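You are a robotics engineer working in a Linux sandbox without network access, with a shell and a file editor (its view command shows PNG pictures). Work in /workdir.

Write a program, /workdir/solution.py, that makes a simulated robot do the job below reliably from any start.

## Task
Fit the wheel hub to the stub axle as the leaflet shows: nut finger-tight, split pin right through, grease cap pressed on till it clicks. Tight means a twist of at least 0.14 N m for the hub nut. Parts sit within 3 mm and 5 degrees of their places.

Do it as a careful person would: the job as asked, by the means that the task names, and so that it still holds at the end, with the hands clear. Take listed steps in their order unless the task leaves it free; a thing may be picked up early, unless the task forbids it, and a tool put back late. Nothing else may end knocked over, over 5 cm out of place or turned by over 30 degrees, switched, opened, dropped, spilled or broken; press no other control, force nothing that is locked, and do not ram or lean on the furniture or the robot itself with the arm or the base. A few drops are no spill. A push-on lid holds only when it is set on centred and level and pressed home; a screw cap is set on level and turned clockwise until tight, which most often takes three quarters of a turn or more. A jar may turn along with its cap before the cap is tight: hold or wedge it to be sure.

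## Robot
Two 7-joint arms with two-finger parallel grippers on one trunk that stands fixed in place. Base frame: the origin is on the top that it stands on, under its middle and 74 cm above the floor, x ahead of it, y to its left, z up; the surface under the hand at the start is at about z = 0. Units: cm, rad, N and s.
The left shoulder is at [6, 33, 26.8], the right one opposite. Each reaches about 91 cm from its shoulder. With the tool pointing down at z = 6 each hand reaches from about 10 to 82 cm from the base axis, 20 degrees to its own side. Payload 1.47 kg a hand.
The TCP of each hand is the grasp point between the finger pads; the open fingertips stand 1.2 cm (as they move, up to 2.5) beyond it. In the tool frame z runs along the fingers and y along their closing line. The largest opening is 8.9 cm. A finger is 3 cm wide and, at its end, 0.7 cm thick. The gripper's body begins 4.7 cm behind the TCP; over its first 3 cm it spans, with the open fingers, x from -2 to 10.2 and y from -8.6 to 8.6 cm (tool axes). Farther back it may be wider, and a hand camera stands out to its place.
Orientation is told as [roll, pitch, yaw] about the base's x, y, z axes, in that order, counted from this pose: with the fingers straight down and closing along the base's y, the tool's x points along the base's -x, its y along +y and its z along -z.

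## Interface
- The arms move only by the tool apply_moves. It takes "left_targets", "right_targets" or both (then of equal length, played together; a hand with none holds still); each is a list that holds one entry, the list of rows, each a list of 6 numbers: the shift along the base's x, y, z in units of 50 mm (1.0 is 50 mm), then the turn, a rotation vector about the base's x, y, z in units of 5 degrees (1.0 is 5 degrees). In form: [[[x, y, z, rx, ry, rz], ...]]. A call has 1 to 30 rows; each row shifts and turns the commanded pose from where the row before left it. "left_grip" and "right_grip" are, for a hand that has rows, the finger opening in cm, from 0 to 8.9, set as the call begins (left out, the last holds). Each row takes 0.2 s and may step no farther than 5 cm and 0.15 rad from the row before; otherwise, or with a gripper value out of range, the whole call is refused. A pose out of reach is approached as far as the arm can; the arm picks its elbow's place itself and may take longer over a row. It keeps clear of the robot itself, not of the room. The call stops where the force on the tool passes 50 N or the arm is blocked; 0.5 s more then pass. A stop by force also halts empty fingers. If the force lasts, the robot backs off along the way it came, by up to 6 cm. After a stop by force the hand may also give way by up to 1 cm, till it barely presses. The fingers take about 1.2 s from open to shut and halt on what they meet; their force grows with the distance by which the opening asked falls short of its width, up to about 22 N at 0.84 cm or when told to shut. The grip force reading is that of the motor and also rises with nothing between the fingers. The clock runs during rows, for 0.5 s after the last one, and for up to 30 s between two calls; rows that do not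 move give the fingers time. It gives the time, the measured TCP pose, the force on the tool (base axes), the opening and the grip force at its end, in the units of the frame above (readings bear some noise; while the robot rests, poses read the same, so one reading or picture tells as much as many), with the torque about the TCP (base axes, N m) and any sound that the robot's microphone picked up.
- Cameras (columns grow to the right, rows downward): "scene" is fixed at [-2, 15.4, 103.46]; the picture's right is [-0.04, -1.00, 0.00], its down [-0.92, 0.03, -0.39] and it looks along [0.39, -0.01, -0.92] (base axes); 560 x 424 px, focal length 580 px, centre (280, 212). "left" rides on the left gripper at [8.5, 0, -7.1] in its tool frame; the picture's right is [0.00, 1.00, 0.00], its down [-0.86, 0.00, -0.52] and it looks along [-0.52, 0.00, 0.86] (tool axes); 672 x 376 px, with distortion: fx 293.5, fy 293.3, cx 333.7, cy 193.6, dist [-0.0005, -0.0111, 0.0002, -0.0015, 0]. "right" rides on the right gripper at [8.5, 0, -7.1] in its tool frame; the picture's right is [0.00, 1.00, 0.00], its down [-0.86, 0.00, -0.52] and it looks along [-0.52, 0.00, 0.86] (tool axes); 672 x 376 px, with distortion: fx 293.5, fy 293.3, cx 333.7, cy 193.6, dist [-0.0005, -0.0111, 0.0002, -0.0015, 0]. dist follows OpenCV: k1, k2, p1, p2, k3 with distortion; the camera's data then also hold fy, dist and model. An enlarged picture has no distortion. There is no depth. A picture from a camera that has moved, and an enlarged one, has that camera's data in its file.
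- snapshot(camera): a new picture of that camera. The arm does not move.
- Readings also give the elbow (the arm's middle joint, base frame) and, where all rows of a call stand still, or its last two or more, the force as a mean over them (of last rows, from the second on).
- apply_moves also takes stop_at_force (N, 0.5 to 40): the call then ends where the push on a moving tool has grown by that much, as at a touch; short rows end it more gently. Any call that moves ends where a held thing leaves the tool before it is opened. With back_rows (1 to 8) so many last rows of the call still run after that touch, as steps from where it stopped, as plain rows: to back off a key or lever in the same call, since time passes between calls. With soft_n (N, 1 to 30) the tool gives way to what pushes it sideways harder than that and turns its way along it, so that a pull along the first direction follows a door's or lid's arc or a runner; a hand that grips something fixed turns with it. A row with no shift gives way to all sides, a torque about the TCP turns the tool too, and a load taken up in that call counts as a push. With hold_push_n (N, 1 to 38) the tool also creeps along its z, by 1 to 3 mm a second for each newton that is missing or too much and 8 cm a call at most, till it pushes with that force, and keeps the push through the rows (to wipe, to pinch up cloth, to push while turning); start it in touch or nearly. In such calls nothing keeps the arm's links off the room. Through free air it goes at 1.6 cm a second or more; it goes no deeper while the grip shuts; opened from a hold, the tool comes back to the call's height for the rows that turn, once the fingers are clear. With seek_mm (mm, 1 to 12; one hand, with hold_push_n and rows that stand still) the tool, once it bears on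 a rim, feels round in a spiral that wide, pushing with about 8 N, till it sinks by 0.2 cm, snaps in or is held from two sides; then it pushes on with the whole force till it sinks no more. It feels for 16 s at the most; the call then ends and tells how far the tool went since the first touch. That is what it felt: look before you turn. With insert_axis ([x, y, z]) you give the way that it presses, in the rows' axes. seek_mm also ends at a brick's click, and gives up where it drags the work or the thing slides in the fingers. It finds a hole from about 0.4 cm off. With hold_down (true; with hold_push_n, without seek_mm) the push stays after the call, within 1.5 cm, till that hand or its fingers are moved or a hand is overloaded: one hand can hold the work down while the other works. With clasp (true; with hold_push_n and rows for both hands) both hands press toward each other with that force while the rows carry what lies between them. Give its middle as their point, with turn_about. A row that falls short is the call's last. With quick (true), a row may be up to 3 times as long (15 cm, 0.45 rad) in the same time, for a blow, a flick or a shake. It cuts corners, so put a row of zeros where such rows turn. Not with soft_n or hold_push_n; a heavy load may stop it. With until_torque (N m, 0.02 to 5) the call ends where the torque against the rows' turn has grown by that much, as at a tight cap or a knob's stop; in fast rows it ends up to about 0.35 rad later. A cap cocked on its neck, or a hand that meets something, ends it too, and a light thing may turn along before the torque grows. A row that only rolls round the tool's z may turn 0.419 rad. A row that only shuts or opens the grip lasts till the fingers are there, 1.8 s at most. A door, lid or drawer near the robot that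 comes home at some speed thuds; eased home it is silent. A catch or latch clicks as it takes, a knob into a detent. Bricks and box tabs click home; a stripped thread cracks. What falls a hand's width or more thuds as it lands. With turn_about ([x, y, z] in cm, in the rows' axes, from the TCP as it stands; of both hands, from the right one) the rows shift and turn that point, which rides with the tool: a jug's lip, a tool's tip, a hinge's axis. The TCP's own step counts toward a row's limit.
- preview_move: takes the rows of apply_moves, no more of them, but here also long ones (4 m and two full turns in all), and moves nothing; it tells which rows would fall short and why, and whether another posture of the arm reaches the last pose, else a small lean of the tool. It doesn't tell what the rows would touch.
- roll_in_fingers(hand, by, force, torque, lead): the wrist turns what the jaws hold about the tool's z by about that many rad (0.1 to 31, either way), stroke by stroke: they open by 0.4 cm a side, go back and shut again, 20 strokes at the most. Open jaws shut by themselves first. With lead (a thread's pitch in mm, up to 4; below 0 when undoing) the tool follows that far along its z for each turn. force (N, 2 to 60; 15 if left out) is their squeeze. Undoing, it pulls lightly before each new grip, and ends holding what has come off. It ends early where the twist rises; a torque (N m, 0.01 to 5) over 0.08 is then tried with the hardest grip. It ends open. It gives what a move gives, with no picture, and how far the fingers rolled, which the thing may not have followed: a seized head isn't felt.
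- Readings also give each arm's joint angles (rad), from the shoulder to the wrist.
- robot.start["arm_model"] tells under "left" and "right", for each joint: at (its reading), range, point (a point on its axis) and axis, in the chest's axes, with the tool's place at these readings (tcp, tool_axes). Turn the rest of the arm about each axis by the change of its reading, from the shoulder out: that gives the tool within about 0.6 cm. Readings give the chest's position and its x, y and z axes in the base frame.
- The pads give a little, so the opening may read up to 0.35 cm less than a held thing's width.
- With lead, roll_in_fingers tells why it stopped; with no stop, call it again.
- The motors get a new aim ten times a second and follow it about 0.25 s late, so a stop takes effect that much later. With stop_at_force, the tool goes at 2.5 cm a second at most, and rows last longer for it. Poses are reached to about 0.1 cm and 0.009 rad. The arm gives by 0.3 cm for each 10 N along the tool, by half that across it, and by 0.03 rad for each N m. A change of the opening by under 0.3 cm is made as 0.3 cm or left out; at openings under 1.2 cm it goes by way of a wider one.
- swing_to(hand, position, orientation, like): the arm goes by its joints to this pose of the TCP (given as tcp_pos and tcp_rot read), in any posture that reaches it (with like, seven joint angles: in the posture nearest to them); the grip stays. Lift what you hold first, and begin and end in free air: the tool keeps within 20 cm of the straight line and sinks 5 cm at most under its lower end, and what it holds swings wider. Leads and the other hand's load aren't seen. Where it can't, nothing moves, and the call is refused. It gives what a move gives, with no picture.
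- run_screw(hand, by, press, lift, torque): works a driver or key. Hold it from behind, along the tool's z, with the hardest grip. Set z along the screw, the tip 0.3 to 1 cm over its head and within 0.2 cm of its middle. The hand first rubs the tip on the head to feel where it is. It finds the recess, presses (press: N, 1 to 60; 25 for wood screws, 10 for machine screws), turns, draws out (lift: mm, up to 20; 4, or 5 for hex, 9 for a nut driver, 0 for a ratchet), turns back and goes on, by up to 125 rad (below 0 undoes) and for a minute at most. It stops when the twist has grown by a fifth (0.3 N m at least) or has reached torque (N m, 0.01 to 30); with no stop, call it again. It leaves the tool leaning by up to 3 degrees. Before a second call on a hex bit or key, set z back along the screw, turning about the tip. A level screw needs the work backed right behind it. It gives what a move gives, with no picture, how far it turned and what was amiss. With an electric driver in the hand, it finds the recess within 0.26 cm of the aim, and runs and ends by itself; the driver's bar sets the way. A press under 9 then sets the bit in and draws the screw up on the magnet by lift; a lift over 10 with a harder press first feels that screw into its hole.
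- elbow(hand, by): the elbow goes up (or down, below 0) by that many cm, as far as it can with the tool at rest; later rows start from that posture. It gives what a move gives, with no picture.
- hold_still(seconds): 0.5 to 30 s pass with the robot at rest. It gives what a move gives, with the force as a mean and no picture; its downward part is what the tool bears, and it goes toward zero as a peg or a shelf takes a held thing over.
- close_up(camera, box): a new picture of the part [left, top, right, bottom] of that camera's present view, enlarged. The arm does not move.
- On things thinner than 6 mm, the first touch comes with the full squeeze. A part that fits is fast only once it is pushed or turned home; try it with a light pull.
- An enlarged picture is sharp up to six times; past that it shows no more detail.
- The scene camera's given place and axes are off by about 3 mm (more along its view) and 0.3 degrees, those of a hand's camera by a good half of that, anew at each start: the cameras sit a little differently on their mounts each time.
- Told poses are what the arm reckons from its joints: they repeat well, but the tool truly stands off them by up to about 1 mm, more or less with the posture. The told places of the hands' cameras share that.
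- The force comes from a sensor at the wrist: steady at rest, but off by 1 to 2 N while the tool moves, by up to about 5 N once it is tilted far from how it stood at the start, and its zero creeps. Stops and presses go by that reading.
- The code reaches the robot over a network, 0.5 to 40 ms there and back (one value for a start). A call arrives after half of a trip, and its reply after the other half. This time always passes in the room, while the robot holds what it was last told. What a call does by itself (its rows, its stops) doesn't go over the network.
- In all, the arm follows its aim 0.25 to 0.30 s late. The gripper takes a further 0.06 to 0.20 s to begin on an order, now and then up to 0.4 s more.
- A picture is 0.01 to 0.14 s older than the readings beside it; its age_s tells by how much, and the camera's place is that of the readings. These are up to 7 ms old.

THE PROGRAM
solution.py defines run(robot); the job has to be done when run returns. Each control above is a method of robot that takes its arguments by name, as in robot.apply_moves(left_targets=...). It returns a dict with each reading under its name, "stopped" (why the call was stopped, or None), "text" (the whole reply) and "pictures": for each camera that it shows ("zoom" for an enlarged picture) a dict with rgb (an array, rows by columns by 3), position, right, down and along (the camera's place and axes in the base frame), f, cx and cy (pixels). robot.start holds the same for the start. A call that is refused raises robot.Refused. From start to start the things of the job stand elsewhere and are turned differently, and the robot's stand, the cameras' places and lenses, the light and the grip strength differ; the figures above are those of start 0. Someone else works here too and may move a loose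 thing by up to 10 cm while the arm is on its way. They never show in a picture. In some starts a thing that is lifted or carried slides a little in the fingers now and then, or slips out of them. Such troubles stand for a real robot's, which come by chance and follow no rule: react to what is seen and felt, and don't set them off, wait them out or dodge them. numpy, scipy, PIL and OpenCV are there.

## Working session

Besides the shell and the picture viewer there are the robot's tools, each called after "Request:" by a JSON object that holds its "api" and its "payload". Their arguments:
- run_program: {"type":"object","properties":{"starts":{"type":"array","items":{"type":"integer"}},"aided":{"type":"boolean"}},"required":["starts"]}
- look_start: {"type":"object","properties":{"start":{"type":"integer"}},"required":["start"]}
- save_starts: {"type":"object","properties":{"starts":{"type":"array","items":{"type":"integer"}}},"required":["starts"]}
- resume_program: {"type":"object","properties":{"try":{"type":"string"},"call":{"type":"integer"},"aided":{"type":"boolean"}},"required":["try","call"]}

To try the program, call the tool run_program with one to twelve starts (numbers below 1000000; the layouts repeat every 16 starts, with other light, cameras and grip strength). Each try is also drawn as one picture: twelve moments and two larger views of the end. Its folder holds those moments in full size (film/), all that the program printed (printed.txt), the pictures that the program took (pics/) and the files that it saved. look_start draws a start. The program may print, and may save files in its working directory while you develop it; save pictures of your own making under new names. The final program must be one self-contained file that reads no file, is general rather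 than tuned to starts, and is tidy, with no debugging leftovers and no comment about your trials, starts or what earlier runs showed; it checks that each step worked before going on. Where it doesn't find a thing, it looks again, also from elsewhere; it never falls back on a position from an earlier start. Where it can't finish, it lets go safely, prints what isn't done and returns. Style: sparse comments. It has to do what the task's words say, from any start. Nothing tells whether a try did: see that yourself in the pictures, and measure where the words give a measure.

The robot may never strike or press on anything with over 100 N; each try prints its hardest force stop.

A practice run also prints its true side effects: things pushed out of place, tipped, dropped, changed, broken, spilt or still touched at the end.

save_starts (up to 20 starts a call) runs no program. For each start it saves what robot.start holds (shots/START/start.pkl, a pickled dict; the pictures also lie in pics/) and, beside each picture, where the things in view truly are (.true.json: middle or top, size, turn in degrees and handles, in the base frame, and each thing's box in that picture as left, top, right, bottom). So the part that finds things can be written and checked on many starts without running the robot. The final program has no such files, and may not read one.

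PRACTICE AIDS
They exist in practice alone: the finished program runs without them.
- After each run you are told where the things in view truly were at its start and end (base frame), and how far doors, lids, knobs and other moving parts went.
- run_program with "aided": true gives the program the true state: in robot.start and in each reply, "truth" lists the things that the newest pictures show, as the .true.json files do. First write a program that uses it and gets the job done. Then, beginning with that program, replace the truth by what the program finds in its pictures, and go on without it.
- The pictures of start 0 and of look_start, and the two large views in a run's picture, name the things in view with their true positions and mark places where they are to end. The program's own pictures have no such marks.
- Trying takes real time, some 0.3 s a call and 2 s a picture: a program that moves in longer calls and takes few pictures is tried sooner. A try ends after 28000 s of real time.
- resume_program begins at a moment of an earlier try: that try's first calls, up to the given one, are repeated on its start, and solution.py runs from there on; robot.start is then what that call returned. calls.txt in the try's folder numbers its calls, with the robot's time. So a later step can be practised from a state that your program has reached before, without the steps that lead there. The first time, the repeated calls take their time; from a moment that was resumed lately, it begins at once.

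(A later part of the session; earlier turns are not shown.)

```bash
cd /workdir && cat src/f_arm.py src/g_bench.py
```

```text
# ---------------------------------------------------------------- the arms

ROW_SHIFT, ROW_TURN = 5.0, np.radians(5)
SHOULDER_HEIGHT, WRIST_BACK, WRIST_OFFSET, WRIST_RANGE = 26.8, 24.7, 7.6, 2.9
UPPER_ARM, FOREARM = np.array([29.3, 5.25]), np.array([34.25, 7.75])
STRETCH, LINK_RADIUS = (10.5, 63.5), 5.5
WIDE_OPEN, MILD_LEAN = 8.9, 0.4


def steps_between(start, start_axes, end, end_axes, step):
    shift, turn = end - start, turn_between(start_axes, end_axes)
    count = int(max(1, np.ceil(np.linalg.norm(shift) / step), np.ceil(np.linalg.norm(turn) / 0.14)))
    return [np.r_[shift, turn] / count] * count


class Arm:
    """One arm with its camera. It keeps track of the commanded pose, which the rows build on."""

    def __init__(self, robot, side):
        self.robot, self.side = robot, side
        self.base = np.array([6.0, 33.0 if side == "left" else -33.0, 0.0])
        self.mirror = np.array([-1, 1, -1, 1, -1, 1, -1]) if side == "left" else np.ones(7)
        self.readings = robot.start
        self.aim, self.aim_axes = self.position, self.axes
        self.lens = robot.start["pictures"][side]
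        place, axes = camera_pose(self.lens)
        self.mount = self.axes.T @ (place - self.position), self.axes.T @ axes
        self.mount_error = np.zeros(6)
        self.bench = bench_tint(self.lens["rgb"])
        self.home = self.base + 25 * heading(bearing(self.position - self.base)) + 60 * UP
        self.axle, self.clicks = None, 0

    def reading(self, name):
        return np.array(self.readings[f"{self.side}_{name}"], float)

    @property
    def position(self):
        return self.reading("tcp_pos")

    @property
    def axes(self):
        return Rotation.from_euler("xyz", self.reading("tcp_rot")).as_matrix() @ TOOL_DOWN

    @property
    def opening(self):
        return float(self.reading("opening"))

    @property
    def stopped(self):
        return self.readings.get("stopped")

    def play(self, steps, grip=None, **options):
        """Plays steps (shift in cm, turn in rad); tells whether they ran through."""
        if grip is not None:
            options[f"{self.side}_grip"] = float(np.clip(grip, 0, WIDE_OPEN))
        for first in range(0, len(steps), 30):
            part = np.array(steps[first:first + 30], float)
            rows = (part / np.repeat([ROW_SHIFT, ROW_TURN], 3)).tolist()
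            self.readings = self.robot.apply_moves(**{f"{self.side}_targets": [rows]}, **options)
            self.clicks += any(sound in self.readings["text"] for sound in ("snap", "click"))
            start, shift = self.aim, part[:, :3].sum(0)
            self.aim = start + shift
            for step in part:
                self.aim_axes = turned(step[3:]) @ self.aim_axes
            if self.stopped or "hold_push_n" in options or not self.at(self.aim, self.aim_axes, 0.5):
                if "on the row's line" in (self.stopped or "") and shift.any():
                    self.aim = start + shift * ((self.position - start) @ shift) / (shift @ shift)
                if not self.at(self.aim, self.aim_axes, 0.25):
                    self.aim = self.position
                if not self.at(self.position, self.aim_axes, 0.25):
                    self.aim_axes = self.axes
                if "left the tool" in (self.stopped or ""):
                    raise Dropped("a part slipped out of the fingers")
                return False
        return True

    def at(self, position, axes, within):
        turn = np.linalg.norm(turn_between(self.axes, axes))
        return np.linalg.norm(self.position - position) < within and turn < within / 12

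    def move(self, position=None, axes=None, grip=None, step=3.0, **options):
        """Goes in a straight line; tells whether it got there."""
        end = self.aim if position is None else position, self.aim_axes if axes is None else axes
        return self.play(steps_between(self.aim, self.aim_axes, *end, step), grip, **options)

    def trim(self):
        """In free air: makes up for what the measured pose lacks of the aim; tells whether it is there."""
        position, axes = self.aim, self.aim_axes
        if self.at(position, axes, 0.07):
            return True
        self.aim, self.aim_axes = self.position, self.axes
        return self.move(position, axes)

    def shift(self, by, **options):
        return self.move(self.aim + by, **options)

    def roll(self, angle, step=0.4, rise=0.0, **options):
        count = int(max(1, np.ceil(abs(angle) / step)))
        return self.play([np.array([0, 0, rise, 0, 0, angle]) / count] * count, **options)

    def grip(self, opening):
        self.play([np.zeros(6)], opening)

    def polar(self, position, axes):
        """A pose as the wrist's azimuth, distance and height about the arm's base, its roll and the tool's lean."""
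        wrist = position - WRIST_BACK * axes[:, 2] - self.base
        yaw, lean = yaw_and_lean(axes)
        return np.array([bearing(wrist), flat(wrist), wrist[2], wrap(bearing(wrist) - yaw - PI), lean])

    def from_polar(self, azimuth, distance, height, roll, lean):
        axes = tool_axes(azimuth - roll - PI, lean)
        return self.base + distance * heading(azimuth) + height * UP + WRIST_BACK * axes[:, 2], axes

    def posture(self, position, axes):
        """Joint angles for the pose with the arm in one upright plane, points along the arm, and its stretch."""
        down = axes[:, 2]
        hand = position - WRIST_BACK * down - self.base
        a, b = np.linalg.norm(UPPER_ARM), np.linalg.norm(FOREARM)
        offset = unit(np.cross(down, np.cross(heading(bearing(hand)), down)))
        for _ in range(6):
            wrist = hand - WRIST_OFFSET * offset
            ahead, out, up = heading(bearing(wrist)), flat(wrist), wrist[2] - SHOULDER_HEIGHT
            stretch = np.hypot(out, up)
            d = np.clip(stretch, b - a + 0.1, a + b - 0.1)
            rake = np.arctan2(out, up) - np.arccos((a * a + d * d - b * b) / (2 * a * d))
            shoulder = rake - bearing(UPPER_ARM)
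            elbow = np.arccos((a * a + b * b - d * d) / (2 * a * b)) - bearing(UPPER_ARM) - bearing(FOREARM)
            forearm = ahead * np.sin(elbow - shoulder) - UP * np.cos(elbow - shoulder)
            offset = unit(offset + 0.9 * unit(forearm - (forearm @ down) * down))
        roll = self.polar(position, axes)[3]
        joints = np.array([bearing(wrist), shoulder, 0, PI - elbow,
                           angle_about(forearm, np.cross(UP, ahead), np.cross(offset, down)),
                           np.arctan2(forearm @ offset, forearm @ down), roll + wrap(angle_about(down, offset, axes[:, 0]) - roll)])
        corners = np.array([SHOULDER_HEIGHT * UP, (SHOULDER_HEIGHT + a * np.cos(rake)) * UP + a * np.sin(rake) * ahead, wrist, hand])
        links = self.base + np.linspace(corners[:-1], corners[1:], 8).reshape(-1, 3)
        return joints * self.mirror, links, stretch * (1 if hand @ ahead > 0 else -1)

    def can_take(self, position, axes):
        """Whether the pose is in reach, with the wrist off its stops and not stretched out straight."""
        joints, _, stretch = self.posture(position, axes)
        roll = max(abs(joints[6]), abs(self.polar(position, axes)[3]))
        return STRETCH[0] < stretch < STRETCH[1] and roll <= WRIST_RANGE and abs(joints[4]) < 1.4 and joints[5] > 0.15

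    def strain(self, position, axes):
        """What speaks against the posture: a wrist stretched out straight, an elbow folded tight."""
        joints = self.posture(position, axes)[0]
        return 5 * max(0, 0.55 - joints[5]) + 12 * max(0, joints[3] - 2.88)

    def clearance(self, position, axes, points, solids):
        """The least gap between the solids and the arm, or the points that ride with its tool."""
        own_base = column(self.base, 6.8, SHOULDER_HEIGHT + 6)
        return min(clearance(position + points @ axes.T, solids + [own_base]),
                   clearance(self.posture(position, axes)[1], solids) - LINK_RADIUS)

    def solids(self):
        """This arm as something that the other has to keep clear of."""
        return [column(self.base, 8.0, 60), column(self.position, 11.0, 110, self.position[2] - 3)]

    def arc(self, position, axes, height):
        """Poses round the arm's base, at that height, from over the present pose to over the given one."""
        (yaw, lean), (end_yaw, end_lean) = yaw_and_lean(self.aim_axes), yaw_and_lean(axes)
        stops = [self.polar(at_height(place, height), tool_axes(*angles)) for place, angles in (
            (self.aim, (yaw, lean)), (self.aim, (yaw, np.clip(lean, -MILD_LEAN, MILD_LEAN))),
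            (position, (end_yaw, np.clip(end_lean, -MILD_LEAN, MILD_LEAN))), (position, (end_yaw, end_lean)))]
        way = [stops[0]]
        for start, end in zip(stops, stops[1:]):
            change = np.abs(end - start)
            turn = abs((end - start) @ [1, 0, 0, -1, 0]) + change[4]
            length = np.hypot(change[0] * max(start[1], end[1]), change[1])
            way += list(np.linspace(start, end, int(np.ceil(max(length / 3.5, turn / 0.13) - 1e-3)) + 1)[1:])
        way = np.array(way + [stops[-1]] * (len(way) == 1))
        ceiling = SHOULDER_HEIGHT + np.sqrt(np.maximum((STRETCH[1] - 1) ** 2 - (way[:, 1] - WRIST_OFFSET) ** 2, 0))
        ends = [self.polar(self.aim, self.aim_axes)[2], self.polar(position, axes)[2]]
        way[:, 2] = np.minimum(way[:, 2], np.maximum(ceiling, min(ends)))
        return [self.from_polar(*values) for values in way]

    def follow(self, poses, **options):
        poses = [(self.aim, self.aim_axes)] + poses
        return self.play([step for a, b in zip(poses, poses[1:]) for step in steps_between(*a, *b, 4.5)], **options)

    def swing(self, position, axes):
        """Goes there by the joints, ending with the arm in one upright plane; tells whether it got there."""
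        try:
            self.readings = self.robot.swing_to(
                hand=self.side, position=position.tolist(), like=self.posture(position, axes)[0].tolist(),
                orientation=Rotation.from_matrix(axes @ TOOL_DOWN).as_euler("xyz").tolist())
        except self.robot.Refused:
            return False
        there = self.at(position, axes, 0.4)
        self.aim, self.aim_axes = (position, axes) if there else (self.position, self.axes)
        return there and not self.stopped

    def straighten(self):
        """Brings the elbow back into the arm's plane and the wrist off its stop, where they have strayed."""
        pose = self.polar(self.aim, self.aim_axes)
        strays = np.abs(self.reading("joint angles") - self.posture(self.aim, self.aim_axes)[0])
        if abs(pose[4]) < MILD_LEAN + 0.05 and (strays[2] > 0.2 or strays[6] > 0.5):
            pose[3] = np.clip(pose[3], -WRIST_RANGE, WRIST_RANGE)
            self.swing(*self.from_polar(*pose))

    def outward_yaw(self, point):
        """The yaw that puts the camera on the far side of the point, with the wrist in the middle of its range."""
        return bearing(point - self.base) + PI

    def holding(self):
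        return self.opening > 0.5 and self.reading("finger_force") > 1.0

    def view(self, picture):
        pose = self.position + self.axes @ self.mount[0], self.axes @ self.mount[1]
        return View(picture, pose, self.mount_error, self.bench)

    def snapshot(self):
        return self.view(self.robot.snapshot(camera=self.side)["pictures"][self.side])

    def close_up(self, point, half):
        """An enlarged picture that shows at least half cm round the point."""
        whole = self.view(self.lens)
        halves = whole.size / 2 * np.clip(half * whole.scale(point) / (whole.size[1] / 2), 1 / 6, 1)
        middle = np.clip(whole.project(point), halves, whole.size - halves)
        box = np.round(np.r_[middle - halves, middle + halves]).astype(int).tolist()
        return self.view(self.robot.close_up(camera=self.side, box=box)["pictures"]["zoom"])


# ---------------------------------------------------------------- getting about and finding things

class Bench:
    """What is known of the bench, and the ways of the arms over it."""

    def __init__(self, robot):
        self.arms = [Arm(robot, side) for side in ("left", "right")]
        self.axle, self.hole = None, 0.0
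        self.room, self.stack, self.rest = list(CAMERA_MAST), [], []
        self.loose, self.to_fit, self.fitted = {}, list(ORDER), []
        self.load = np.zeros((0, 3))

    def other(self, arm):
        return self.arms[arm is self.arms[0]]

    def obstacles(self, arm, without=None):
        loose = [solid_of(thing) for thing in self.loose.values() if thing is not without]
        rest = self.rest if without is None or without.foot[2] < RIB_TOP / 2 else []
        return self.room + self.stack + loose + rest + self.other(arm).solids()

    def travel(self, position, axes, grip=None):
        """Goes to a height where the way is clear, round to the pose, and down on it."""
        arm = self.arm
        solids = self.obstacles(arm)
        points = np.vstack([hand_points([arm.opening, grip or arm.opening]), self.load])
        for _ in range(2):
            way = self.plan_way(position, axes, points, solids)
            there = abs(way[0][0][2] - arm.aim[2]) < 0.1 or arm.move(at_height(arm.aim, way[0][0][2]))
            if there and arm.follow(way[1:], grip=grip):
                arm.straighten()
                if arm.at(position, axes, 0.07) or arm.move(position, axes) and arm.trim():
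                    return
            self.get_free()
        raise Trouble(f"the {arm.side} arm was held up on its way")

    def plan_way(self, position, axes, points, solids):
        arm = self.arm
        level, best = max(arm.aim[2], position[2]), (-np.inf, None)
        for height in np.r_[np.arange(level, max(level + 1, 42), 3.0), np.arange(level - 3, 14, -3.0)]:
            way = arm.arc(position, axes, height)
            gap = min(arm.clearance(*pose, points, solids) for pose in way[int(height >= level):])
            if gap > best[0] + 0.2:
                best = gap, way
            if gap > 1.5:
                break
        return best[1]

    def get_free(self):
        """After a hold-up: rises a little, sets the tool more upright and the arm in its plane."""
        arm = self.arm
        yaw, lean = yaw_and_lean(arm.aim_axes)
        arm.move(at_height(arm.aim, max(arm.aim[2], min(arm.aim[2] + 6, 24))), tool_axes(yaw, np.clip(lean, -0.2, 0.2)))
        pose = arm.polar(arm.aim, tool_axes(*np.clip(yaw_and_lean(arm.aim_axes), [-9, -0.2], [9, 0.2])))
        pose[3] = np.clip(pose[3], -WRIST_RANGE + 0.2, WRIST_RANGE - 0.2)
        arm.swing(*arm.from_polar(*pose))

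    def park(self):
        self.travel(self.arm.home, tool_axes(self.arm.outward_yaw(self.arm.home)))

    def use(self, arm):
        """Hands the work over to that arm."""
        if arm is not self.arm:
            self.park()
            self.arm = arm
        if arm.axle is None:
            arm.straighten()
            self.calibrate()

    def find_fixtures(self):
        """Draws both arms back, then finds the axle, the leaflet and the wall."""
        for arm in self.arms:
            arm.move(arm.home)
        views = []
        for yaw, lean in ((0, 0), (0, -0.3), (0.6, -0.1), (-0.6, -0.1)):
            for arm in self.arms:
                if views[1:] and not arm.move(arm.home, tool_axes(yaw, lean)):
                    arm.swing(arm.home, tool_axes(yaw, lean))
                views.append(arm.snapshot())
            if self.find_axle(views[-2:]) and self.find_leaflet(views):
                break
        else:
            raise Trouble("the stub axle and its leaflet were not found")
        before = self.axle + 10 * heading(self.hole + PI / 2)
        self.arm = min(self.arms, key=lambda arm: flat(before - arm.base))
        self.use(self.arm)

    def find_axle(self, views):
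        for guess in plate_candidates(views):
            if self.axle is None:
                _, arm = max(zip(views, self.arms), key=lambda pair: pair[0].prospect(guess))
                foot, hole, quality = fit_axle(arm.close_up(guess + 5 * UP, 11), guess)
                if quality > 0.5:
                    self.axle, self.hole = foot, hole
        return self.axle is not None

    def find_leaflet(self, views):
        """Also settles the way of the pin: from the right, as one faces the leaflet."""
        middle, facing, quality = fit_leaflet(views, self.axle)
        if quality < 0.12:
            return False
        self.hole = facing - PI / 2 + wrap(self.hole - facing + PI / 2, PI)
        out = heading(self.hole + PI / 2)
        back_edge = min(np.percentile(view.onto(np.argwhere(view.bare)[:, ::-1], 0) @ out, 0.5) for view in views[:2])
        wall = np.clip(back_edge, middle @ out - 20, middle @ out - LEAFLET_HALF_DEPTH)
        self.room += [leaflet_solid(middle, facing), Solid(out[None], np.array([wall + 1]))]
        return True

    def calibrate(self):
        """Looks at the axle from several sides to learn where it is for this arm and how the camera sits."""
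        arm, views = self.arm, []
        for roll, height in ((0.0, 23), (1.9, 17.5), (0.8, 22), (0.0, 17.5), (-1.9, 17.5), (-0.8, 22)):
            self.travel(self.axle + height * UP, tool_axes(arm.outward_yaw(self.axle) - roll), WIDE_OPEN)
            views.append(arm.close_up(self.axle + 8 * UP, 5.5))
        covered_by = [(radius, thing.foot[2] + z, side) for thing in self.fitted if thing.kind is not PIN
                      for radius, z, side in thing.kind.rims][-4:]
        axle = adjust(views, self.axle, self.hole, covered_by)[1]
        axle[2] = self.touch(axle + AXLE_TOP * UP) - AXLE_TOP
        arm.mount_error, arm.axle, turn = adjust(views, axle, self.hole, covered_by)
        self.axle, self.hole = at_height(arm.axle, 0), self.hole + turn
        self.stack[:4] = [upright(self.axle, [6.0] * 4, 1.2, yaw=self.hole),
                          upright(self.axle, [4.6, 5.0] * 2, 4.3, yaw=self.hole),
                          column(self.axle, 1.4, 9.0), column(self.axle, 0.9, AXLE_TOP)]
        arm.shift(3 * UP, grip=WIDE_OPEN)

    def touch(self, point):
        """The height at which the shut fingertips meet something at about that point."""
        arm = self.arm
        yaw = yaw_and_lean(arm.aim_axes)[0]
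        arm.move(at_height(point, max(arm.aim[2], point[2] + 5)), tool_axes(yaw))
        arm.grip(0)
        arm.move(point + (tip_reach(0) + 0.7) * UP)
        if arm.shift(-1.4 * UP, step=0.1, stop_at_force=2.5):
            raise Trouble("nothing was felt under the fingertips")
        return arm.position[2] - tip_reach(0)

    def viewpoints(self, near):
        """Places to look from: over where a thing was, over the axle, then along the bench with either arm."""
        along, out = heading(self.hole), heading(self.hole + PI / 2)
        first = self.arm
        if near is not None:
            for roll in (0.0, 2.0, -2.0):
                yaw = first.outward_yaw(near) - roll
                yield first, at_height(near - 5 * heading(yaw), 27), tool_axes(yaw)
        for arm in (first, self.other(first)):
            for place in (0 * UP, 22 * along + 8 * out, -22 * along + 8 * out, 42 * along + 10 * out, -42 * along + 10 * out):
                for roll in (-2.36, -0.79, 0.79, 2.36):
                    yield arm, self.axle + place + 33 * UP, tool_axes(arm.outward_yaw(self.axle + place) - roll)

    def find(self, kinds, near=None):
        """Looks from one place after another till these parts are found."""
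        for arm, position, axes in list(self.viewpoints(near))[:14]:
            if all(kind in self.loose for kind in kinds):
                break
            points = hand_points([WIDE_OPEN])
            if arm.can_take(position, axes) and arm.clearance(position, axes, points, self.obstacles(arm)) > 1:
                try:
                    self.use(arm)
                    self.travel(position, axes, WIDE_OPEN)
                except Trouble:
                    continue
                self.look_round()

    def look_round(self):
        """Takes a close look at everything in view that is not known yet."""
        arm = self.arm
        known = self.room[:-1] + self.stack + [solid_of(thing) for thing in self.loose.values()]
        known += [column(each.base, 7.0, 30) for each in self.arms]
        if all(kind in self.loose or kind not in self.to_fit for kind in (WASHER, PIN)):
            known += self.rest
        for middle, size in unexplained(arm.snapshot(), known):
            view = arm.close_up(middle, size + 2.5)
            self.note_rest(view)
            things = [recognise(view, kind, middle, size + 1.5) for kind in self.to_fit]
            taken = []
            for thing in sorted(things, key=lambda thing: -thing.quality):
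                taken_up = any(flat(thing.middle - other.middle) < max(thing.radius, other.radius) for other in taken)
                if thing.quality > 0.42 and not taken_up:
                    taken.append(thing)
                    self.note(thing)

    def note(self, thing):
        for other in list(self.loose.values()):
            if other.kind is not thing.kind and flat(thing.middle - other.middle) < max(thing.radius, other.radius):
                if other.quality > thing.quality:
                    return
                del self.loose[other.kind]
        if thing.kind not in self.loose or thing.quality > self.loose[thing.kind].quality - 0.15:
            self.loose[thing.kind] = thing

    def note_rest(self, view):
        blue = ndimage.binary_opening(view.blue, iterations=2)
        if blue.sum() > 500:
            places = view.onto(np.argwhere(blue)[::5, ::-1], 0.6)
            middle, sides, degrees = cv2.minAreaRect(places[:, :2].astype(np.float32))
            if 8 < max(sides) < 13:
                self.rest = [upright(at_height(middle, 0), np.tile(sides, 2) / 2, RIB_TOP, yaw=np.radians(degrees))]
```

```bash
cd /workdir && cat src/h_job.py
```

```text
# ---------------------------------------------------------------- taking and holding

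FINGER_HALF_WIDTH, PALM, HOVER, LOOK_HEIGHT = 1.5, 4.4, 7.0, 19.0


@dataclass
class Grasp:
    """A way to take a part; turn counts from the part's yaw where that matters, shift goes towards the camera."""
    kind: Kind
    arm: Arm
    turn: float
    lean: float = 0.0
    shift: float = 0.0
    by_wall = False

    @property
    def width(self):
        return self.kind.squeeze or self.kind.width

    @property
    def opening(self):
        return self.kind.width + (1.2 if self.kind.radius < 2.6 or self.kind is HUB else 1.5)

    @property
    def on_ground(self):
        return self.kind.tips[0] == 0 and not self.by_wall

    def yaw(self, thing):
        return self.turn + (thing.yaw if self.kind.marks else 0)

    def slant(self):
        """How much higher than their lowest corner the fingertips cross the part."""
        return (FINGER_HALF_WIDTH + self.shift * np.sign(self.lean)) * abs(np.sin(self.lean))

    def pose(self, thing):
        axes = tool_axes(self.yaw(thing), self.lean)
        crossing = thing.foot + (self.kind.tips[0] + self.slant()) * UP
        return crossing + axes @ [self.shift, 0, -tip_reach(self.width)], axes

    def resembles(self, other):
        return self.arm is other.arm and self.lean == other.lean and abs(wrap(self.turn - other.turn)) < 0.6


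class WallGrasp(Grasp):
    """For the large bearing, whose cone slips out of a grip across it: one finger's corner goes into the bore.

    Here shift, 1 or -1, tells on which side the wall is taken."""
    by_wall, width, opening = True, 0.78, 1.9

    def pose(self, thing):
        out, way = self.shift * heading(self.turn + PI / 2), np.sign(self.lean)
        axes = turned(0.14 * np.cross(out, UP)) @ tool_axes(self.turn, self.lean)
        corner = thing.foot + 1.345 * out - 0.26 * way * heading(self.turn) + (self.kind.height - 0.62) * UP
        return corner - axes @ [way * FINGER_HALF_WIDTH, -self.shift * self.width / 2, tip_reach(self.width)], axes


def grasps(arm, kind):
    """The ways to take such a part, each with what speaks against it."""
    if kind is PIN:
        ways = [(turn, lean * way, 1.25 * way) for turn, way in ((0, 1), (PI, -1)) for lean in (0, -0.15, -0.3)]
    else:
        turns = np.arange(0, 2 * PI, PI / 2 if kind is HUB else PI / 36)
        shifts = (0,) if kind is HUB else (0, 0.4, 0.8, -0.4, -0.8)
        ways = product(turns, (0, 0.1, 0.2, 0.3, 0.4, -0.12), shifts)
    for way in ways:
        grasp = Grasp(kind, arm, *way)
        if kind.tips[0] + grasp.slant() <= kind.tips[1]:
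            askew = abs(wrap(grasp.turn, PI / 3)) if kind is NUT else 0.1 * grasp.turn if kind is PIN else 0
            yield 8 * abs(grasp.lean) + (kind is not PIN) * abs(grasp.shift) + 6 * askew + 6 * (kind is LARGE), grasp
    if kind is LARGE:
        for way in product(np.arange(0, 2 * PI, PI / 18), (-0.65, 0.65), (1, -1)):
            yield 2.0 * (way[1] > 0), WallGrasp(kind, arm, *way)


@dataclass
class Hold:
    """How a part sits in the hand: its foot and its axes in the tool's frame."""
    grasp: Grasp
    offset: np.ndarray
    axes: np.ndarray

    @property
    def kind(self):
        return self.grasp.kind

    def foot(self, arm):
        return arm.position + arm.axes @ self.offset

    def tool_pose(self, foot, yaw):
        """Where the tool has to be for the part to stand upright there."""
        axes = turned(UP * yaw) @ self.axes.T
        return foot - axes @ self.offset, axes

    def points(self):
        if self.kind is PIN:
            return self.offset + LEGS.points[::6] @ self.axes.T
        return self.offset + circles([(radius, z, 0) for radius, z in self.kind.profile], count=16).points @ self.axes.T


def refine(view, kind, foot, axes, frame, spread, shape=np.eye(3), hidden_by=None):
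    """Fits the part's pose; spread bounds its shifts and tilts along the frame's axes and its turn about its own."""
    outline = kind.outline(view, foot, axes)
    outline = Outline(outline.points @ shape, outline.tangents @ shape)
    if hidden_by:
        outline = outline.pick(~hidden_by.hides(view.place, foot + outline.points @ axes.T))

    def pose(v):
        return foot + frame @ v[:3], turned(frame[:, :2] @ v[3:5]) @ axes @ turned(UP * v[5])

    fitted = pose(fit(view, outline, pose, np.maximum(spread, 1e-4), (0.08, 0.05, 0.03, 0.02))[0])
    return sharpness(view, outline, *fitted), *fitted


def best(fits):
    return max(fits, key=lambda entry: entry[0])


def measure_hold(arm, view, hold):
    """The hold as the picture shows it now, or None where the part does not show between the fingers."""
    kind, foot, axes = hold.kind, hold.foot(arm), arm.axes @ hold.axes
    ahead, across, down = arm.axes.T
    squash = arm.opening / kind.width if kind.squeeze else 1
    shape = hold.axes.T @ np.diag([1, squash, 1]) @ hold.axes
    rims = kind.outline(view, foot, axes) if kind is PIN else circles(kind.rims, bearing((view.place - foot) @ axes))
    rims = Outline(rims.points @ shape, rims.tangents @ shape)

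    def attempt(along, sink, pitch, tilt):
        pitched, found = turned(across * pitch) @ axes, foot
        for span, step in ((along, 0.1), (0.1, 0.03)):
            feet = lattice(found, (span, min(span, sink)), step, ahead, down)
            found = feet[search(view, rims, feet, 0.6 * step, pitched).argmax()]
        if kind.marks:
            turns = np.linspace(-0.2, 0.2, 21) if kind in (PIN, HUB) else np.arange(-0.5, 0.5, 0.03) * kind.period
            pitched = max((pitched @ turned(UP * turn) for turn in turns),
                          key=lambda turn: search(view, kind.marks, [found], 0.04, turn)[0])
        spread = [along, 0.06, max(sink, 0.02), 0, tilt, 0.1 * bool(kind.marks)]
        return refine(view, kind, found, pitched, arm.axes, spread, shape)

    if hold.grasp.by_wall:
        feet = [place_rims(view, kind.rims, foot - sag * UP, 0.6) for sag in (0, 0.2)]
        quality, foot, axes = best(refine(view, kind, foot, axes, np.eye(3), [0.2, 0.2, 0.08, 0.04, 0.04, 0]) for foot in feet)
    else:
        as_taken = attempt(1.2 if kind is PIN else 0.2, 0, 0, 0.005)
        slid = best(attempt(1.2, 1.0, pitch, 0.1) for pitch in (0, 0.15, -0.15, 0.35, -0.35))
        quality, foot, axes = slid if slid[0] > as_taken[0] + 0.12 else as_taken
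    return Hold(hold.grasp, arm.axes.T @ (foot - arm.position), arm.axes.T @ axes) if quality > 0.3 else None


class Handling(Bench):
    """Taking parts up, carrying them and putting them down."""

    def __init__(self, robot):
        super().__init__(robot)
        self.way_back = None

    def plan_grasp(self, thing, tried):
        """The best way to take the thing, with either arm."""
        kind, ways = thing.kind, []
        for arm in self.arms:
            outward = arm.outward_yaw(thing.foot)
            for cost, grasp in grasps(arm, kind):
                roll = abs(wrap(outward - grasp.yaw(thing)))
                cost += 0.15 * roll + 3 * sum(grasp.resembles(other) for other in tried)
                ways.append((cost + (0 if arm is self.arm else 1.5 if arm.axle is not None else 2.5), grasp))
        solids = {arm: self.obstacles(arm, thing) for arm in self.arms}
        if self.arm.position[2] < 50:
            solids[self.other(self.arm)][-1] = column(self.arm.home, 11.0, 110, 57)
        least, chosen = np.inf, None
        for cost, grasp in sorted(ways, key=lambda way: way[0]):
            if cost >= least:
                break
            arm, (position, axes) = grasp.arm, grasp.pose(thing)
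            hover = position - HOVER * axes[:, 2]
            if not (arm.can_take(position, axes) and arm.can_take(hover, axes)):
                continue
            cost += arm.strain(position, axes) * bool(grasp.lean)
            points, crowding = hand_points([grasp.opening, grasp.width]), 0
            for place in (position, (position + hover) / 2, hover, hover + 4 * UP, hover + 8 * UP):
                gap = arm.clearance(place, axes, points, solids[arm])
                crowding = max(crowding, np.interp(gap, [-0.6, 0, 0.3, 0.8, 2], [30, 8, 3, 0.8, 0], left=np.inf))
                if cost + crowding >= least:
                    break
            else:
                least, chosen = cost + crowding, grasp
        if chosen is None:
            raise Trouble(f"there is no room to take the {kind.name}")
        return chosen

    def approach(self, kind, tried):
        """Brings the open hand over the part and looks at it closely; gives the part and the grasp."""
        place = self.arm.position
        for _ in range(5):
            self.find([kind], place)
            if kind not in self.loose:
                raise Lost(f"the {kind.name} was not found")
            thing = self.loose[kind]
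            grasp = self.plan_grasp(thing, tried)
            tried.append(grasp)
            self.use(grasp.arm)
            position, axes = grasp.pose(thing)
            self.travel(position - HOVER * axes[:, 2], axes, grasp.opening)
            view = self.arm.close_up(thing.middle + kind.height * 0.6 * UP, max(thing.radius, 2) + 1.3)
            seen = recognise(view, kind, thing.foot, 1.4, 0.02 if kind is PIN else 0.15)
            if seen.quality > 0.35:
                if kind.marks:
                    seen.yaw = thing.yaw + wrap(seen.yaw - thing.yaw, kind.period)
                self.loose[kind] = seen
                if flat(seen.foot - thing.foot) < 0.6 and abs(seen.yaw - thing.yaw) < 0.2:
                    return seen, grasp
            else:
                place = self.loose.pop(kind).middle
            tried.pop()
        raise Trouble(f"the {kind.name} was not where it had been seen")

    def pick(self, kind, tried):
        """Takes the part off the bench; low parts are taken with the fingertips felt down to the ground."""
        thing, grasp = self.approach(kind, tried)
        arm = self.arm
        position, axes = grasp.pose(thing)
        down, draw_in = axes[:, 2], tip_reach(grasp.width) - tip_reach(grasp.opening)
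        if not arm.move(position - (HOVER - 1) * down, axes):
            raise Trouble(f"the hand could not get at the {kind.name}")
        feel = (draw_in + 0.45) * grasp.on_ground
        through = (arm.move(position - 0.8 * down, step=0.5, stop_at_force=5) and arm.trim()
                   and arm.move(position + feel * down, step=0.12, stop_at_force=2.5))
        short = (position - arm.position) @ down + draw_in * grasp.on_ground
        del self.loose[kind]
        if not through and (not arm.stopped or short > (0.35 if feel else 0.2)):
            arm.shift(-HOVER * down)
            raise Trouble(f"the hand could not get at the {kind.name}")
        if not through:
            arm.shift(-max(draw_in + 0.04, 0) * down * (kind is not PIN))
            thing.foot[2] += short * abs(down[2]) * grasp.on_ground
        elif feel:
            arm.move(position)
        hold = self.take_hold(thing, grasp)
        self.way_back = arm.aim, arm.aim_axes, grasp.opening
        if not arm.shift(-HOVER * down, step=1.5):
            raise Trouble(f"the {kind.name} could not be lifted")
        return hold

    def take_hold(self, thing, grasp):
        arm, kind = self.arm, thing.kind
        arm.grip(kind.squeeze)
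        if not arm.holding() or not -0.8 < arm.opening - grasp.width < 0.5:
            arm.grip(grasp.opening)
            arm.shift(-HOVER * arm.aim_axes[:, 2])
            raise Trouble(f"the fingers missed the {kind.name}")
        offset = arm.axes.T @ (thing.foot - arm.position) * [1, grasp.by_wall, 1]
        axes = turned(thing.tilt) @ turned(UP * (thing.yaw if kind.marks else grasp.yaw(thing)))
        hold = Hold(grasp, offset, arm.axes.T @ axes)
        self.load = hold.points()
        return hold

    def put_back(self):
        """Sets down what the hand holds, where it came from if that can be reached, and lets go."""
        arm = self.arm
        arm.play([np.zeros(6)] * 6)
        if arm.holding():
            opening = arm.opening + 1.2
            if self.way_back:
                position, axes, opening = self.way_back
                try:
                    self.travel(position - HOVER * axes[:, 2], axes)
                    arm.move(position, step=0.3, stop_at_force=3)
                except Trouble:
                    arm.move(at_height(arm.aim, 2.5), step=0.5, stop_at_force=3)
            arm.grip(opening)
            arm.shift(-HOVER * arm.aim_axes[:, 2])
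        self.way_back, self.load = None, np.zeros((0, 3))

    def check_hold(self, hold):
        arm, kind = self.arm, hold.kind
        if arm.holding():
            centre = hold.foot(arm) + arm.axes @ hold.axes @ [EYE_TO_MIDDLE * (kind is PIN), 0, kind.height * 0.6]
            hold = measure_hold(arm, arm.close_up(centre, max(kind.radius, 2.0) + 0.8), hold)
            if hold:
                return hold
        raise Trouble(f"the {kind.name} is not in the hand as it should be")

    def line_up(self, hold, foot, yaw):
        """Measures the part in the hand and sets it upright there, until no more than a small move is left."""
        for _ in range(3):
            hold = self.check_hold(hold)
            position, axes = hold.tool_pose(foot, yaw)
            close = self.arm.at(position, axes, 0.4)
            self.arm.move(position, axes, step=0.5)
            if close:
                break
        self.arm.trim()
        return hold

    def awkwardness(self, position, axes):
        """What speaks against that pose of the hand near the axle."""
        arm = self.arm
        gap = arm.clearance(at_height(position, 11), axes, hand_points([6.0]), self.room)
        roll = abs(arm.posture(position, axes)[0][6])
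        return 0.3 * roll + arm.strain(position, axes) + max(0, 2 - gap) + 50 * (not arm.can_take(position, axes))

    def bring(self, hold, place, yaws):
        """Brings the part to place(yaw) at the best of the yaws and measures it there; gives the hold and the yaw."""
        yaw = min(yaws, key=lambda yaw: yaws[yaw] + self.awkwardness(*hold.tool_pose(place(yaw), yaw)))
        self.travel(*hold.tool_pose(place(yaw), yaw))
        return self.line_up(hold, place(yaw), yaw), yaw

    def let_go(self, hold):
        self.arm.grip(min(hold.grasp.opening, hold.kind.width + 0.9))
        self.way_back, self.load = None, np.zeros((0, 3))
        self.arm.move(at_height(self.arm.aim, LOOK_HEIGHT), step=1.5)
```

```bash
cd /workdir && cat src/i_job.py; cat dev/log.py; cat mk.sh; cat dev/rs; cat dev/lg
```

```text
# ---------------------------------------------------------------- the job

NUT_SEAT, THREAD_LEAD, TIGHT = 10.7, 0.15, 0.27
HUB_TOP = HUB.seat + HUB.height
PIN_PAST_MIDDLE = 0.16


class Job(Handling):
    def __init__(self, robot):
        super().__init__(robot)
        self.nut = None

    def square_yaws(self, kind):
        """The yaws at which the part is in its place and the fingers pass between the hub's studs."""
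        return self.hole + np.arange(0, 2 * PI - 0.1, kind.period or PI / 2)

    def lowest(self, grasp, axes):
        """How low the tool can go on the axle before its palm or its fingertips land."""
        ground = AXLE_TOP if grasp.by_wall else HUB_TOP if grasp.kind in (SMALL, WASHER) else 0
        tips = (hand_points([grasp.width]) @ axes[2]).min()
        return self.arm.axle[2] + max(AXLE_TOP - PALM, ground + 0.08 - tips)

    def lower(self, hold, yaw):
        """Threads the part down the axle as far as it and the hand can go; where it catches, lines it up anew."""
        arm, kind = self.arm, hold.kind
        over = arm.axle + (AXLE_TOP + 0.8) * UP
        for attempt in range(7):
            aside = 0.1 * (attempt > 1) * heading(1.26 * attempt)
            position, axes = hold.tool_pose(arm.axle + aside + (kind.seat - 0.3) * UP, yaw)
            position[2] = max(position[2], self.lowest(hold.grasp, axes))
            arm.move(at_height(position, arm.aim[2]))
            for force in (4, 7):
                arm.move(position, step=0.3, stop_at_force=force)
                if arm.position[2] < position[2] + 0.5:
                    return
            arm.move(at_height(arm.aim, hold.tool_pose(over, yaw)[0][2]), step=0.5, stop_at_force=12)
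            hold = self.line_up(hold, over, yaw)
        raise Trouble(f"the {kind.name} does not go down the axle")

    def over_axle(self):
        """Sets the open hand over the axle, unless it looks at it already."""
        arm = self.arm
        position = arm.axle + LOOK_HEIGHT * UP
        if np.linalg.norm(arm.position - position) > 2 or flat(arm.axes[:, 2]) > 0.45 or arm.opening < 3:
            axes = min(map(tool_axes, self.square_yaws(HUB)), key=lambda axes: self.awkwardness(position, axes))
            self.travel(position, axes, 6.0)

    def on_axle(self, kind, seat):
        """The part as it shows on the axle (None if it does not), and whether it sits at that height."""
        self.over_axle()
        arm = self.arm
        view = arm.close_up(arm.axle + (seat + kind.height + AXLE_TOP) / 2 * UP, max(kind.radius + 1, (AXLE_TOP - seat) / 2))
        axle = arm.axle if kind is CAP else axle_in(view, arm.axle)
        shaft = None if kind is CAP else column(axle, 0.8, AXLE_TOP)

        def attempt(foot, tilt, spread):
            axes = turned(tilt)
            if kind.marks:
                yaws = np.arange(0, kind.period, 0.02)
                axes = max((axes @ turned(UP * yaw) for yaw in yaws),
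                           key=lambda turn: search(view, kind.marks, [foot], 0.05, turn)[0])
            return refine(view, kind, foot, axes, np.eye(3), spread + [0.1 * bool(kind.marks)], hidden_by=shaft)

        def raised(tilt):
            feet = axle + np.outer(np.arange(seat + 0.3, AXLE_TOP, 0.05), UP)
            scores = search(view, circles(kind.rims, bearing(view.place - axle)), feet, 0.06, turned(tilt))
            return attempt(feet[scores.argmax()], tilt, [0.08, 0.08, 0.2, 0.1, 0.1])

        seated = attempt(place_rims(view, kind.rims, axle + seat * UP, 0), 0 * UP, [0.1, 0.1, 0.05, 0.005, 0.005])
        hung = best(map(raised, [0 * UP] + [0.25 * heading(angle) for angle in np.arange(6) * PI / 3]))
        quality, foot, axes = seated if seated[0] > hung[0] - 0.1 else hung
        if quality < 0.42:
            return None, False
        thing = Thing(kind, foot, bearing(axes[:, 0]), quality)
        square = kind not in (HUB, LOCK) or abs(wrap(thing.yaw - self.hole, kind.period)) < 0.08
        return thing, square and flat(foot - axle) < 0.25 and abs(foot[2] - axle[2] - seat) < 0.25 and flat(axes[:, 2]) < 0.08

    def retake(self, thing):
        """Takes hold of a part that hangs on the axle."""
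        arm, kind = self.arm, thing.kind
        ways = [Grasp(kind, arm, yaw - self.hole * bool(kind.marks)) for yaw in self.square_yaws(kind)]
        grasp = min(ways, key=lambda grasp: self.awkwardness(*grasp.pose(thing)))
        position, axes = grasp.pose(thing)
        position[2] = max(position[2] - 0.4 * grasp.on_ground, self.lowest(grasp, axes))
        self.travel(at_height(position, LOOK_HEIGHT), axes, grasp.opening)
        arm.move(position, step=0.4, stop_at_force=3)
        return self.take_hold(thing, grasp)

    def slide_on(self, kind, tried):
        """Threads the part on to the axle, from the bench or from where it has caught, and checks that it sits."""
        thing, sits = None, False
        if tried and kind not in self.loose and flat(self.arm.position - self.axle) < 6:
            thing, sits = self.on_axle(kind, kind.seat)
        if not sits:
            hold = self.retake(thing) if thing else self.pick(kind, tried)
            yaws = np.arange(0, 2 * PI, PI / 12) if hold.grasp.by_wall else self.square_yaws(kind)
            hold, yaw = self.bring(hold, lambda _: self.arm.axle + (AXLE_TOP + 0.8) * UP, dict.fromkeys(yaws, 0))
            self.lower(hold, yaw)
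            self.let_go(hold)
            thing, sits = self.on_axle(kind, kind.seat)
        if not sits:
            raise Trouble(f"the {kind.name} does not sit in its place")
        return thing

    def tighten(self, nut):
        """Runs the nut down stroke by stroke, then turns it on until the twist is well over what is asked."""
        arm = self.arm
        position, points = arm.axle + (NUT_SEAT + 0.35 + tip_reach(NUT.width)) * UP, hand_points([3.5])
        outward = arm.outward_yaw(arm.axle)
        rolls = np.linspace(-WRIST_RANGE, WRIST_RANGE, 30)
        clear = [arm.clearance(position, tool_axes(outward - roll), points, self.room) > 0 for roll in rolls]
        runs, _ = ndimage.label(clear)
        first, last = rolls[runs == np.bincount(runs, clear).argmax()][[0, -1]] + [0.1, -0.1]
        roll = first + (outward - nut.yaw - first) % NUT.period
        self.travel(position + 3 * UP, tool_axes(outward - roll), 3.5)
        if not arm.move(position, step=0.4, stop_at_force=4):
            raise Trouble("the fingers do not get round the hub nut")
        total, full = 0.0, 2 * PI * (NUT.seat - NUT_SEAT) / THREAD_LEAD
        while total < 1.6 * full:
            arm.grip(0)
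            if not arm.holding():
                raise Trouble("the fingers missed the hub nut")
            slack, stroke = arm.reading("moment")[2], last - roll
            free = arm.roll(-stroke, 0.4 if total + stroke < 0.85 * full else 0.15,
                            -THREAD_LEAD * stroke / (2 * PI), until_torque=0.12)
            tight = not free and self.nip_up(slack)
            now = roll + stroke + wrap(outward - yaw_and_lean(arm.axes)[0] - roll - stroke)
            total += max(now - roll, 0.5)
            arm.grip(3.5)
            if tight:
                arm.move(at_height(arm.aim, LOOK_HEIGHT), step=1.5)
                return
            roll = first + (now - first) % NUT.period
            arm.roll(now - roll, rise=position[2] - arm.aim[2])
            if not arm.at(position, tool_axes(outward - roll), 0.1):
                arm.move(position, tool_axes(outward - roll))
        raise Trouble("the hub nut does not come tight")

    def nip_up(self, slack):
        arm = self.arm
        for _ in range(12):
            arm.play([[0, 0, 0, 0, 0, -0.05]] + [np.zeros(6)] * 2)
            twist = arm.reading("moment")[2] - slack
            if twist > TIGHT or twist < 0.06:
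                break
        return twist > 0.18

    def fit_nut(self, tried):
        self.nut = self.nut or self.slide_on(NUT, tried)
        self.tighten(self.nut)
        self.nut, sits = self.on_axle(NUT, NUT_SEAT)
        if not sits:
            raise Trouble("the hub nut is not down on its washer")
        return self.nut

    def fit_pin(self, tried):
        hold = self.pick(PIN, tried)
        arm, axle = self.arm, self.arm.axle

        def eye(yaw, past, height=HOLE_HEIGHT):
            return axle + (past - EYE_TO_MIDDLE) * heading(yaw) + (height - PIN.height / 2) * UP

        hold, yaw = self.bring(hold, lambda yaw: eye(yaw, -4.0, HOLE_HEIGHT + 1.2), {self.hole: 0, self.hole + PI: 5})
        aside = heading(yaw + PI / 2)
        axle = axle_in(arm.close_up(axle + AXLE_TOP * UP, 2), axle)
        for up, left in ((0, 0), (0.15, 0), (-0.15, 0), (0, 0.13), (0, -0.13), (0.3, 0), (-0.28, 0)):
            miss = up * UP + left * aside
            arm.move(*hold.tool_pose(eye(yaw, -3.5) + miss, yaw), step=0.5)
            if arm.move(*hold.tool_pose(eye(yaw, -1.0) + miss, yaw), step=0.15, stop_at_force=4):
                break
        else:
            arm.move(*hold.tool_pose(eye(yaw, -4.0), yaw), step=0.5)
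            raise Trouble("the split pin does not go into its hole")
        arm.move(*hold.tool_pose(eye(yaw, PIN_PAST_MIDDLE) + miss, yaw), step=0.12, stop_at_force=4)
        arm.shift(-0.13 * UP)
        self.let_go(hold)
        arm.close_up(axle + HOLE_HEIGHT * UP, 3)
        return Thing(PIN, eye(yaw, PIN_PAST_MIDDLE), yaw)

    def fit_cap(self, tried):
        clicks = sum(arm.clicks for arm in self.arms)
        cap = self.slide_on(CAP, tried)
        arm = self.arm
        self.touch(arm.axle + (CAP.seat + CAP.height) * UP)
        for force in (12, 22, 32, 38):
            arm.play([np.zeros(6)] * 10, hold_push_n=force)
            clicked = sum(arm.clicks for arm in self.arms) > clicks
            if clicked:
                break
        arm.shift(5 * UP, step=1.5)
        if not clicked:
            raise Trouble("the grease cap did not click home")
        return cap

    def fit(self, kind):
        special = {NUT: self.fit_nut, PIN: self.fit_pin, CAP: self.fit_cap}
        tried = []
        for attempts_left in reversed(range(8)):
            try:
                thing = special[kind](tried) if kind in special else self.slide_on(kind, tried)
                break
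            except Trouble as trouble:
                self.put_back()
                if not attempts_left or isinstance(trouble, Lost):
                    raise
        self.stack.append(solid_of(thing))
        self.fitted.append(thing)
        self.to_fit.remove(kind)


def run(robot):
    job = Job(robot)
    try:
        job.find_fixtures()
        job.find(ORDER)
        for kind in ORDER:
            job.fit(kind)
    except Trouble as trouble:
        print(f"Stopped: {trouble}. Not fitted: {', '.join(kind.name for kind in job.to_fit)}.")
    try:
        job.park()
    except Trouble as trouble:
        print(f"The hand is not drawn back all the way: {trouble}.")


import pickle,functools,traceback
np.set_printoptions(precision=2,suppress=True,linewidth=200)
LOG=open('log.txt','w'); JOB=[None]; VIEWS=[]; TRUE={}
def L(*a): print(f"{JOB[0].arm.readings.get('time_s',0):6.1f}" if JOB[0] else '',*a,file=LOG,flush=True)
def short(x):
    if isinstance(x,Kind): return x.name
    if isinstance(x,Thing): return f'<{x.kind.name} {x.foot} {np.degrees(x.yaw):.1f} q{x.quality:.2f}>'
    if isinstance(x,Grasp): return f'<{x.arm.side}{" WALL"*x.by_wall} turn {np.degrees(x.turn):.0f} lean {x.lean} shift {x.shift}>'
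    if isinstance(x,Hold): return f'<hold {x.offset} pitch {np.degrees(np.arctan2(x.axes[0,2],-x.axes[2,2])):.1f} yaw {np.degrees(np.arctan2(x.axes[1,0],-x.axes[0,0])):.1f}>'
    if isinstance(x,(tuple,list)): return ' '.join(short(y) for y in x)
    if isinstance(x,float): return f'{x:.2f}'
    return str(x)
def state(a=None):
    a=a or JOB[0].arm; return f"p{a.position} F{a.reading('ft_force')} Mz{a.reading('moment')[2]} o{a.opening} g{a.reading('finger_force')}"
def true(kind):
    key={'grease seal':'seal','large bearing':'large','small bearing':'small','bearing spacer':'spacer'}.get(kind.name,kind.name)
    return ' '.join(f"TRUE {t['centre']} z{t['foot_top_z']} yaw {t['yaw']} tilt {t['tilt']}" for n,t in TRUE.items() if key in n)
def spy(owner,name,extra=None):
    f=getattr(owner,name) if owner else globals()[name]
    @functools.wraps(f)
    def g(*a,**k):
        try: r=f(*a,**k)
        except Trouble as e:
            if not getattr(e,'told',0): L('TROUBLE in',name,':',e,state()); print('TROUBLE',JOB[0].arm.readings.get('time_s'),e); e.told=1
            raise
        if extra is not False: L(name,'->',short(r),extra(*a) if extra else '')
        return r
    setattr(owner,name,g) if owner else globals().__setitem__(name,g)
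_init=Job.__init__
class Tap:
    def __init__(s,r): s.r=r; s.start=r.start; s.Refused=r.Refused; s.n=0
    def __getattr__(s,n):
        def call(**k):
            s.n+=1
            try: r=getattr(s.r,n)(**k)
            except s.Refused as e: L('   refused',n,str(e)[:200]); raise
            t=r.get('truth') or []
            for x in (t['things'] if isinstance(t,dict) else t): TRUE[x['name']]=x
            odd=[l[:150] for l in r['text'].split('\n') if any(w in l for w in('heard','out of reach','stopped','left the','slip'))]
            side='left' if 'left_targets' in k or k.get('hand')=='left' else 'right'
            if odd: L(f'   #{s.n}',n,r.get(side+'_tcp_pos'),'F',r.get(side+'_ft_force'),[o.replace('the force on the tool changed by as much as was asked','touch').split('; the comm')[0] for o in odd])
            return r
        return call
def init(s,robot): _init(s,Tap(robot)); JOB[0]=s
Job.__init__=init
_cu=Arm.close_up
def cu(s,*a):
    v=_cu(s,*a); VIEWS.append((s.robot.n,s.bench,s.position,s.axes,s.opening,{k:x for k,x in v.__dict__.items() if k not in('tint','bare','smoothed','rgb','blue','light')})); pickle.dump(VIEWS,open('views.pkl','wb')); return v
Arm.close_up=cu
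Q=[]
_rf=refine
def refine(*a,**k):
    r=_rf(*a,**k); Q.append((r[0],r[1],np.degrees(np.arccos(min(1,r[2][2,2]))))); return r
def qs():
    if not Q: return ''
    f=lambda q:f'{q[0]:.2f}{q[1]}t{q[2]:.0f}'
    s='A'+f(Q[0])+(' B'+f(max(Q[1:],key=lambda q:q[0])) if Q[1:] else ''); Q.clear(); return s
N=lambda: f'#{JOB[0].arm.robot.n}'
spy(Bench,'calibrate',lambda s:f'{s.arm.side} {s.arm.axle} {np.degrees(s.hole):.1f} {s.arm.mount_error*[1,1,1,100,100,100]}')
spy(Bench,'look_round',lambda s:f'{N()} missing {[k.name for k in s.to_fit if k not in s.loose]}')
spy(Bench,'note',lambda s,t:N()+short(t))
for n in('travel','find','touch'): spy(Bench,n,False)
spy(Bench,'get_free',lambda s:state()+str(s.arm.reading('joint angles'))); spy(Job,'retake',lambda *a:state())
spy(Job,'plan_grasp'); spy(Job,'approach',lambda s,k,t:N()+' '+true(k)); spy(Job,'pick',lambda *a:state())
spy(None,'measure_hold',lambda a,v,h:f'{N()} {qs()} o{a.opening} g{a.reading("finger_force")} was {h.offset} '+true(h.kind))
spy(None,'axle_in',lambda v,a:f'from {a}')
spy(Job,'lower',lambda s,h,y:f'foot {h.foot(s.arm)-s.arm.axle} '+state())
spy(Job,'on_axle',lambda s,k,z:f'{N()} {qs()} '+true(k)); spy(Job,'nip_up',lambda *a:state()); spy(Job,'put_back',lambda s:N())
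for n in('slide_on','tighten','fit_nut','fit_cap','bring','check_hold'): spy(Job,n,False)
spy(Job,'fit_pin',lambda s,t:N()+true(PIN))
spy(Job,'fit',lambda s,k:f'======== {k.name} {N()}')

def enc(x):
    if isinstance(x,Kind): return ('@kind',x.name)
    if isinstance(x,Thing): return ('@thing',enc(x.kind),x.foot.tolist(),float(x.yaw),float(x.quality))
    if isinstance(x,Solid): return ('@solid',x.normals.tolist(),x.offsets.tolist())
    if isinstance(x,np.ndarray): return ('@arr',x.tolist(),x.shape)
    if isinstance(x,dict): return ('@dict',[(enc(k),enc(v)) for k,v in x.items()])
    if isinstance(x,(list,tuple)): return ('@list',[enc(y) for y in x])
    return x.item() if isinstance(x,np.generic) else x
def dec(x):
    if not isinstance(x,tuple): return x
    t=x[0]
    if t=='@kind': return next(k for k in ORDER if k.name==x[1])
    if t=='@thing': return Thing(dec(x[1]),np.array(x[2]),x[3],x[4])
    if t=='@solid': return Solid(np.array(x[1]),np.array(x[2]))
    if t=='@arr': return np.array(x[1]).reshape(x[2])
    if t=='@dict': return {dec(k):dec(v) for k,v in x[1]}
    return [dec(y) for y in x[1]]
def dump(job,name):
    d={k:v for k,v in job.__dict__.items() if k not in('arms','arm')}; d['i']=job.arms.index(job.arm); d['n']=job.arm.robot.n; d['A']=[]
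    for a in job.arms:
        e={k:v for k,v in a.__dict__.items() if k not in('robot','readings','lens')}; e['lens']={k:v for k,v in a.lens.items() if k!='rgb'}
        e['readings']={k:v for k,v in a.readings.items() if k not in('pictures','truth')}; d['A'].append(e)
    open(f'state_{name}.txt','w').write(repr(enc(d)))
def restore(robot,text):
    d=dec(eval(text)); job=Job.__new__(Job); tap=Tap(robot); tap.n=d.pop('n'); job.arms=[]
    for e in d.pop('A'):
        a=Arm.__new__(Arm); a.__dict__.update(e); a.robot=tap; a.lens['rgb']=np.zeros((376,672,3),np.uint8); job.arms.append(a)
    job.arm=job.arms[d.pop('i')]; job.__dict__.update(d); JOB[0]=job; return job
_fit=Job.fit
def fit_(s,k):
    dump(s,k.name.split()[-2]+k.name.split()[-1]); L('state',k.name,N()); return _fit(s,k)
Job.fit=fit_
#!/bin/bash
cd /workdir; cat src/*.py "$@" > solution.py; python3 -c "import ast;ast.parse(open('solution.py').read())"
#!/bin/bash
# rs RUN statename driver.py : builds a resume program; prints the call to resume at
cd /workdir; f=$(ls runs/$1*/state_*$2*.txt | head -1)
python3 - "$f" <<'P'
import sys,re
t=open(sys.argv[1]).read(); open('/workdir/tmp/state.py','w').write('\nSTATE='+repr(t)+'\n'); print(sys.argv[1],'call',re.search(r"\('n', (\d+)\)",t).group(1))
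P
./mk.sh dev/log.py tmp/state.py ${3:-dev/go_on.py}
#!/bin/bash
# lg run t0 t1
awk -v a=$2 -v b=$3 '$1+0>=a && $1+0<=b' /workdir/runs/$1*/log.txt | sed -e 's/  */ /g; s/\[ /[/g; s/ \]/]/g; s/apply_moves //; s/ -> None//; s/hand out of reach, approached as far as the arm can/OOR/; s/stopped in row/st/; s/ (\(left\|right\) hand)//; s/, /,/g' | cut -c1-${4:-250}
```

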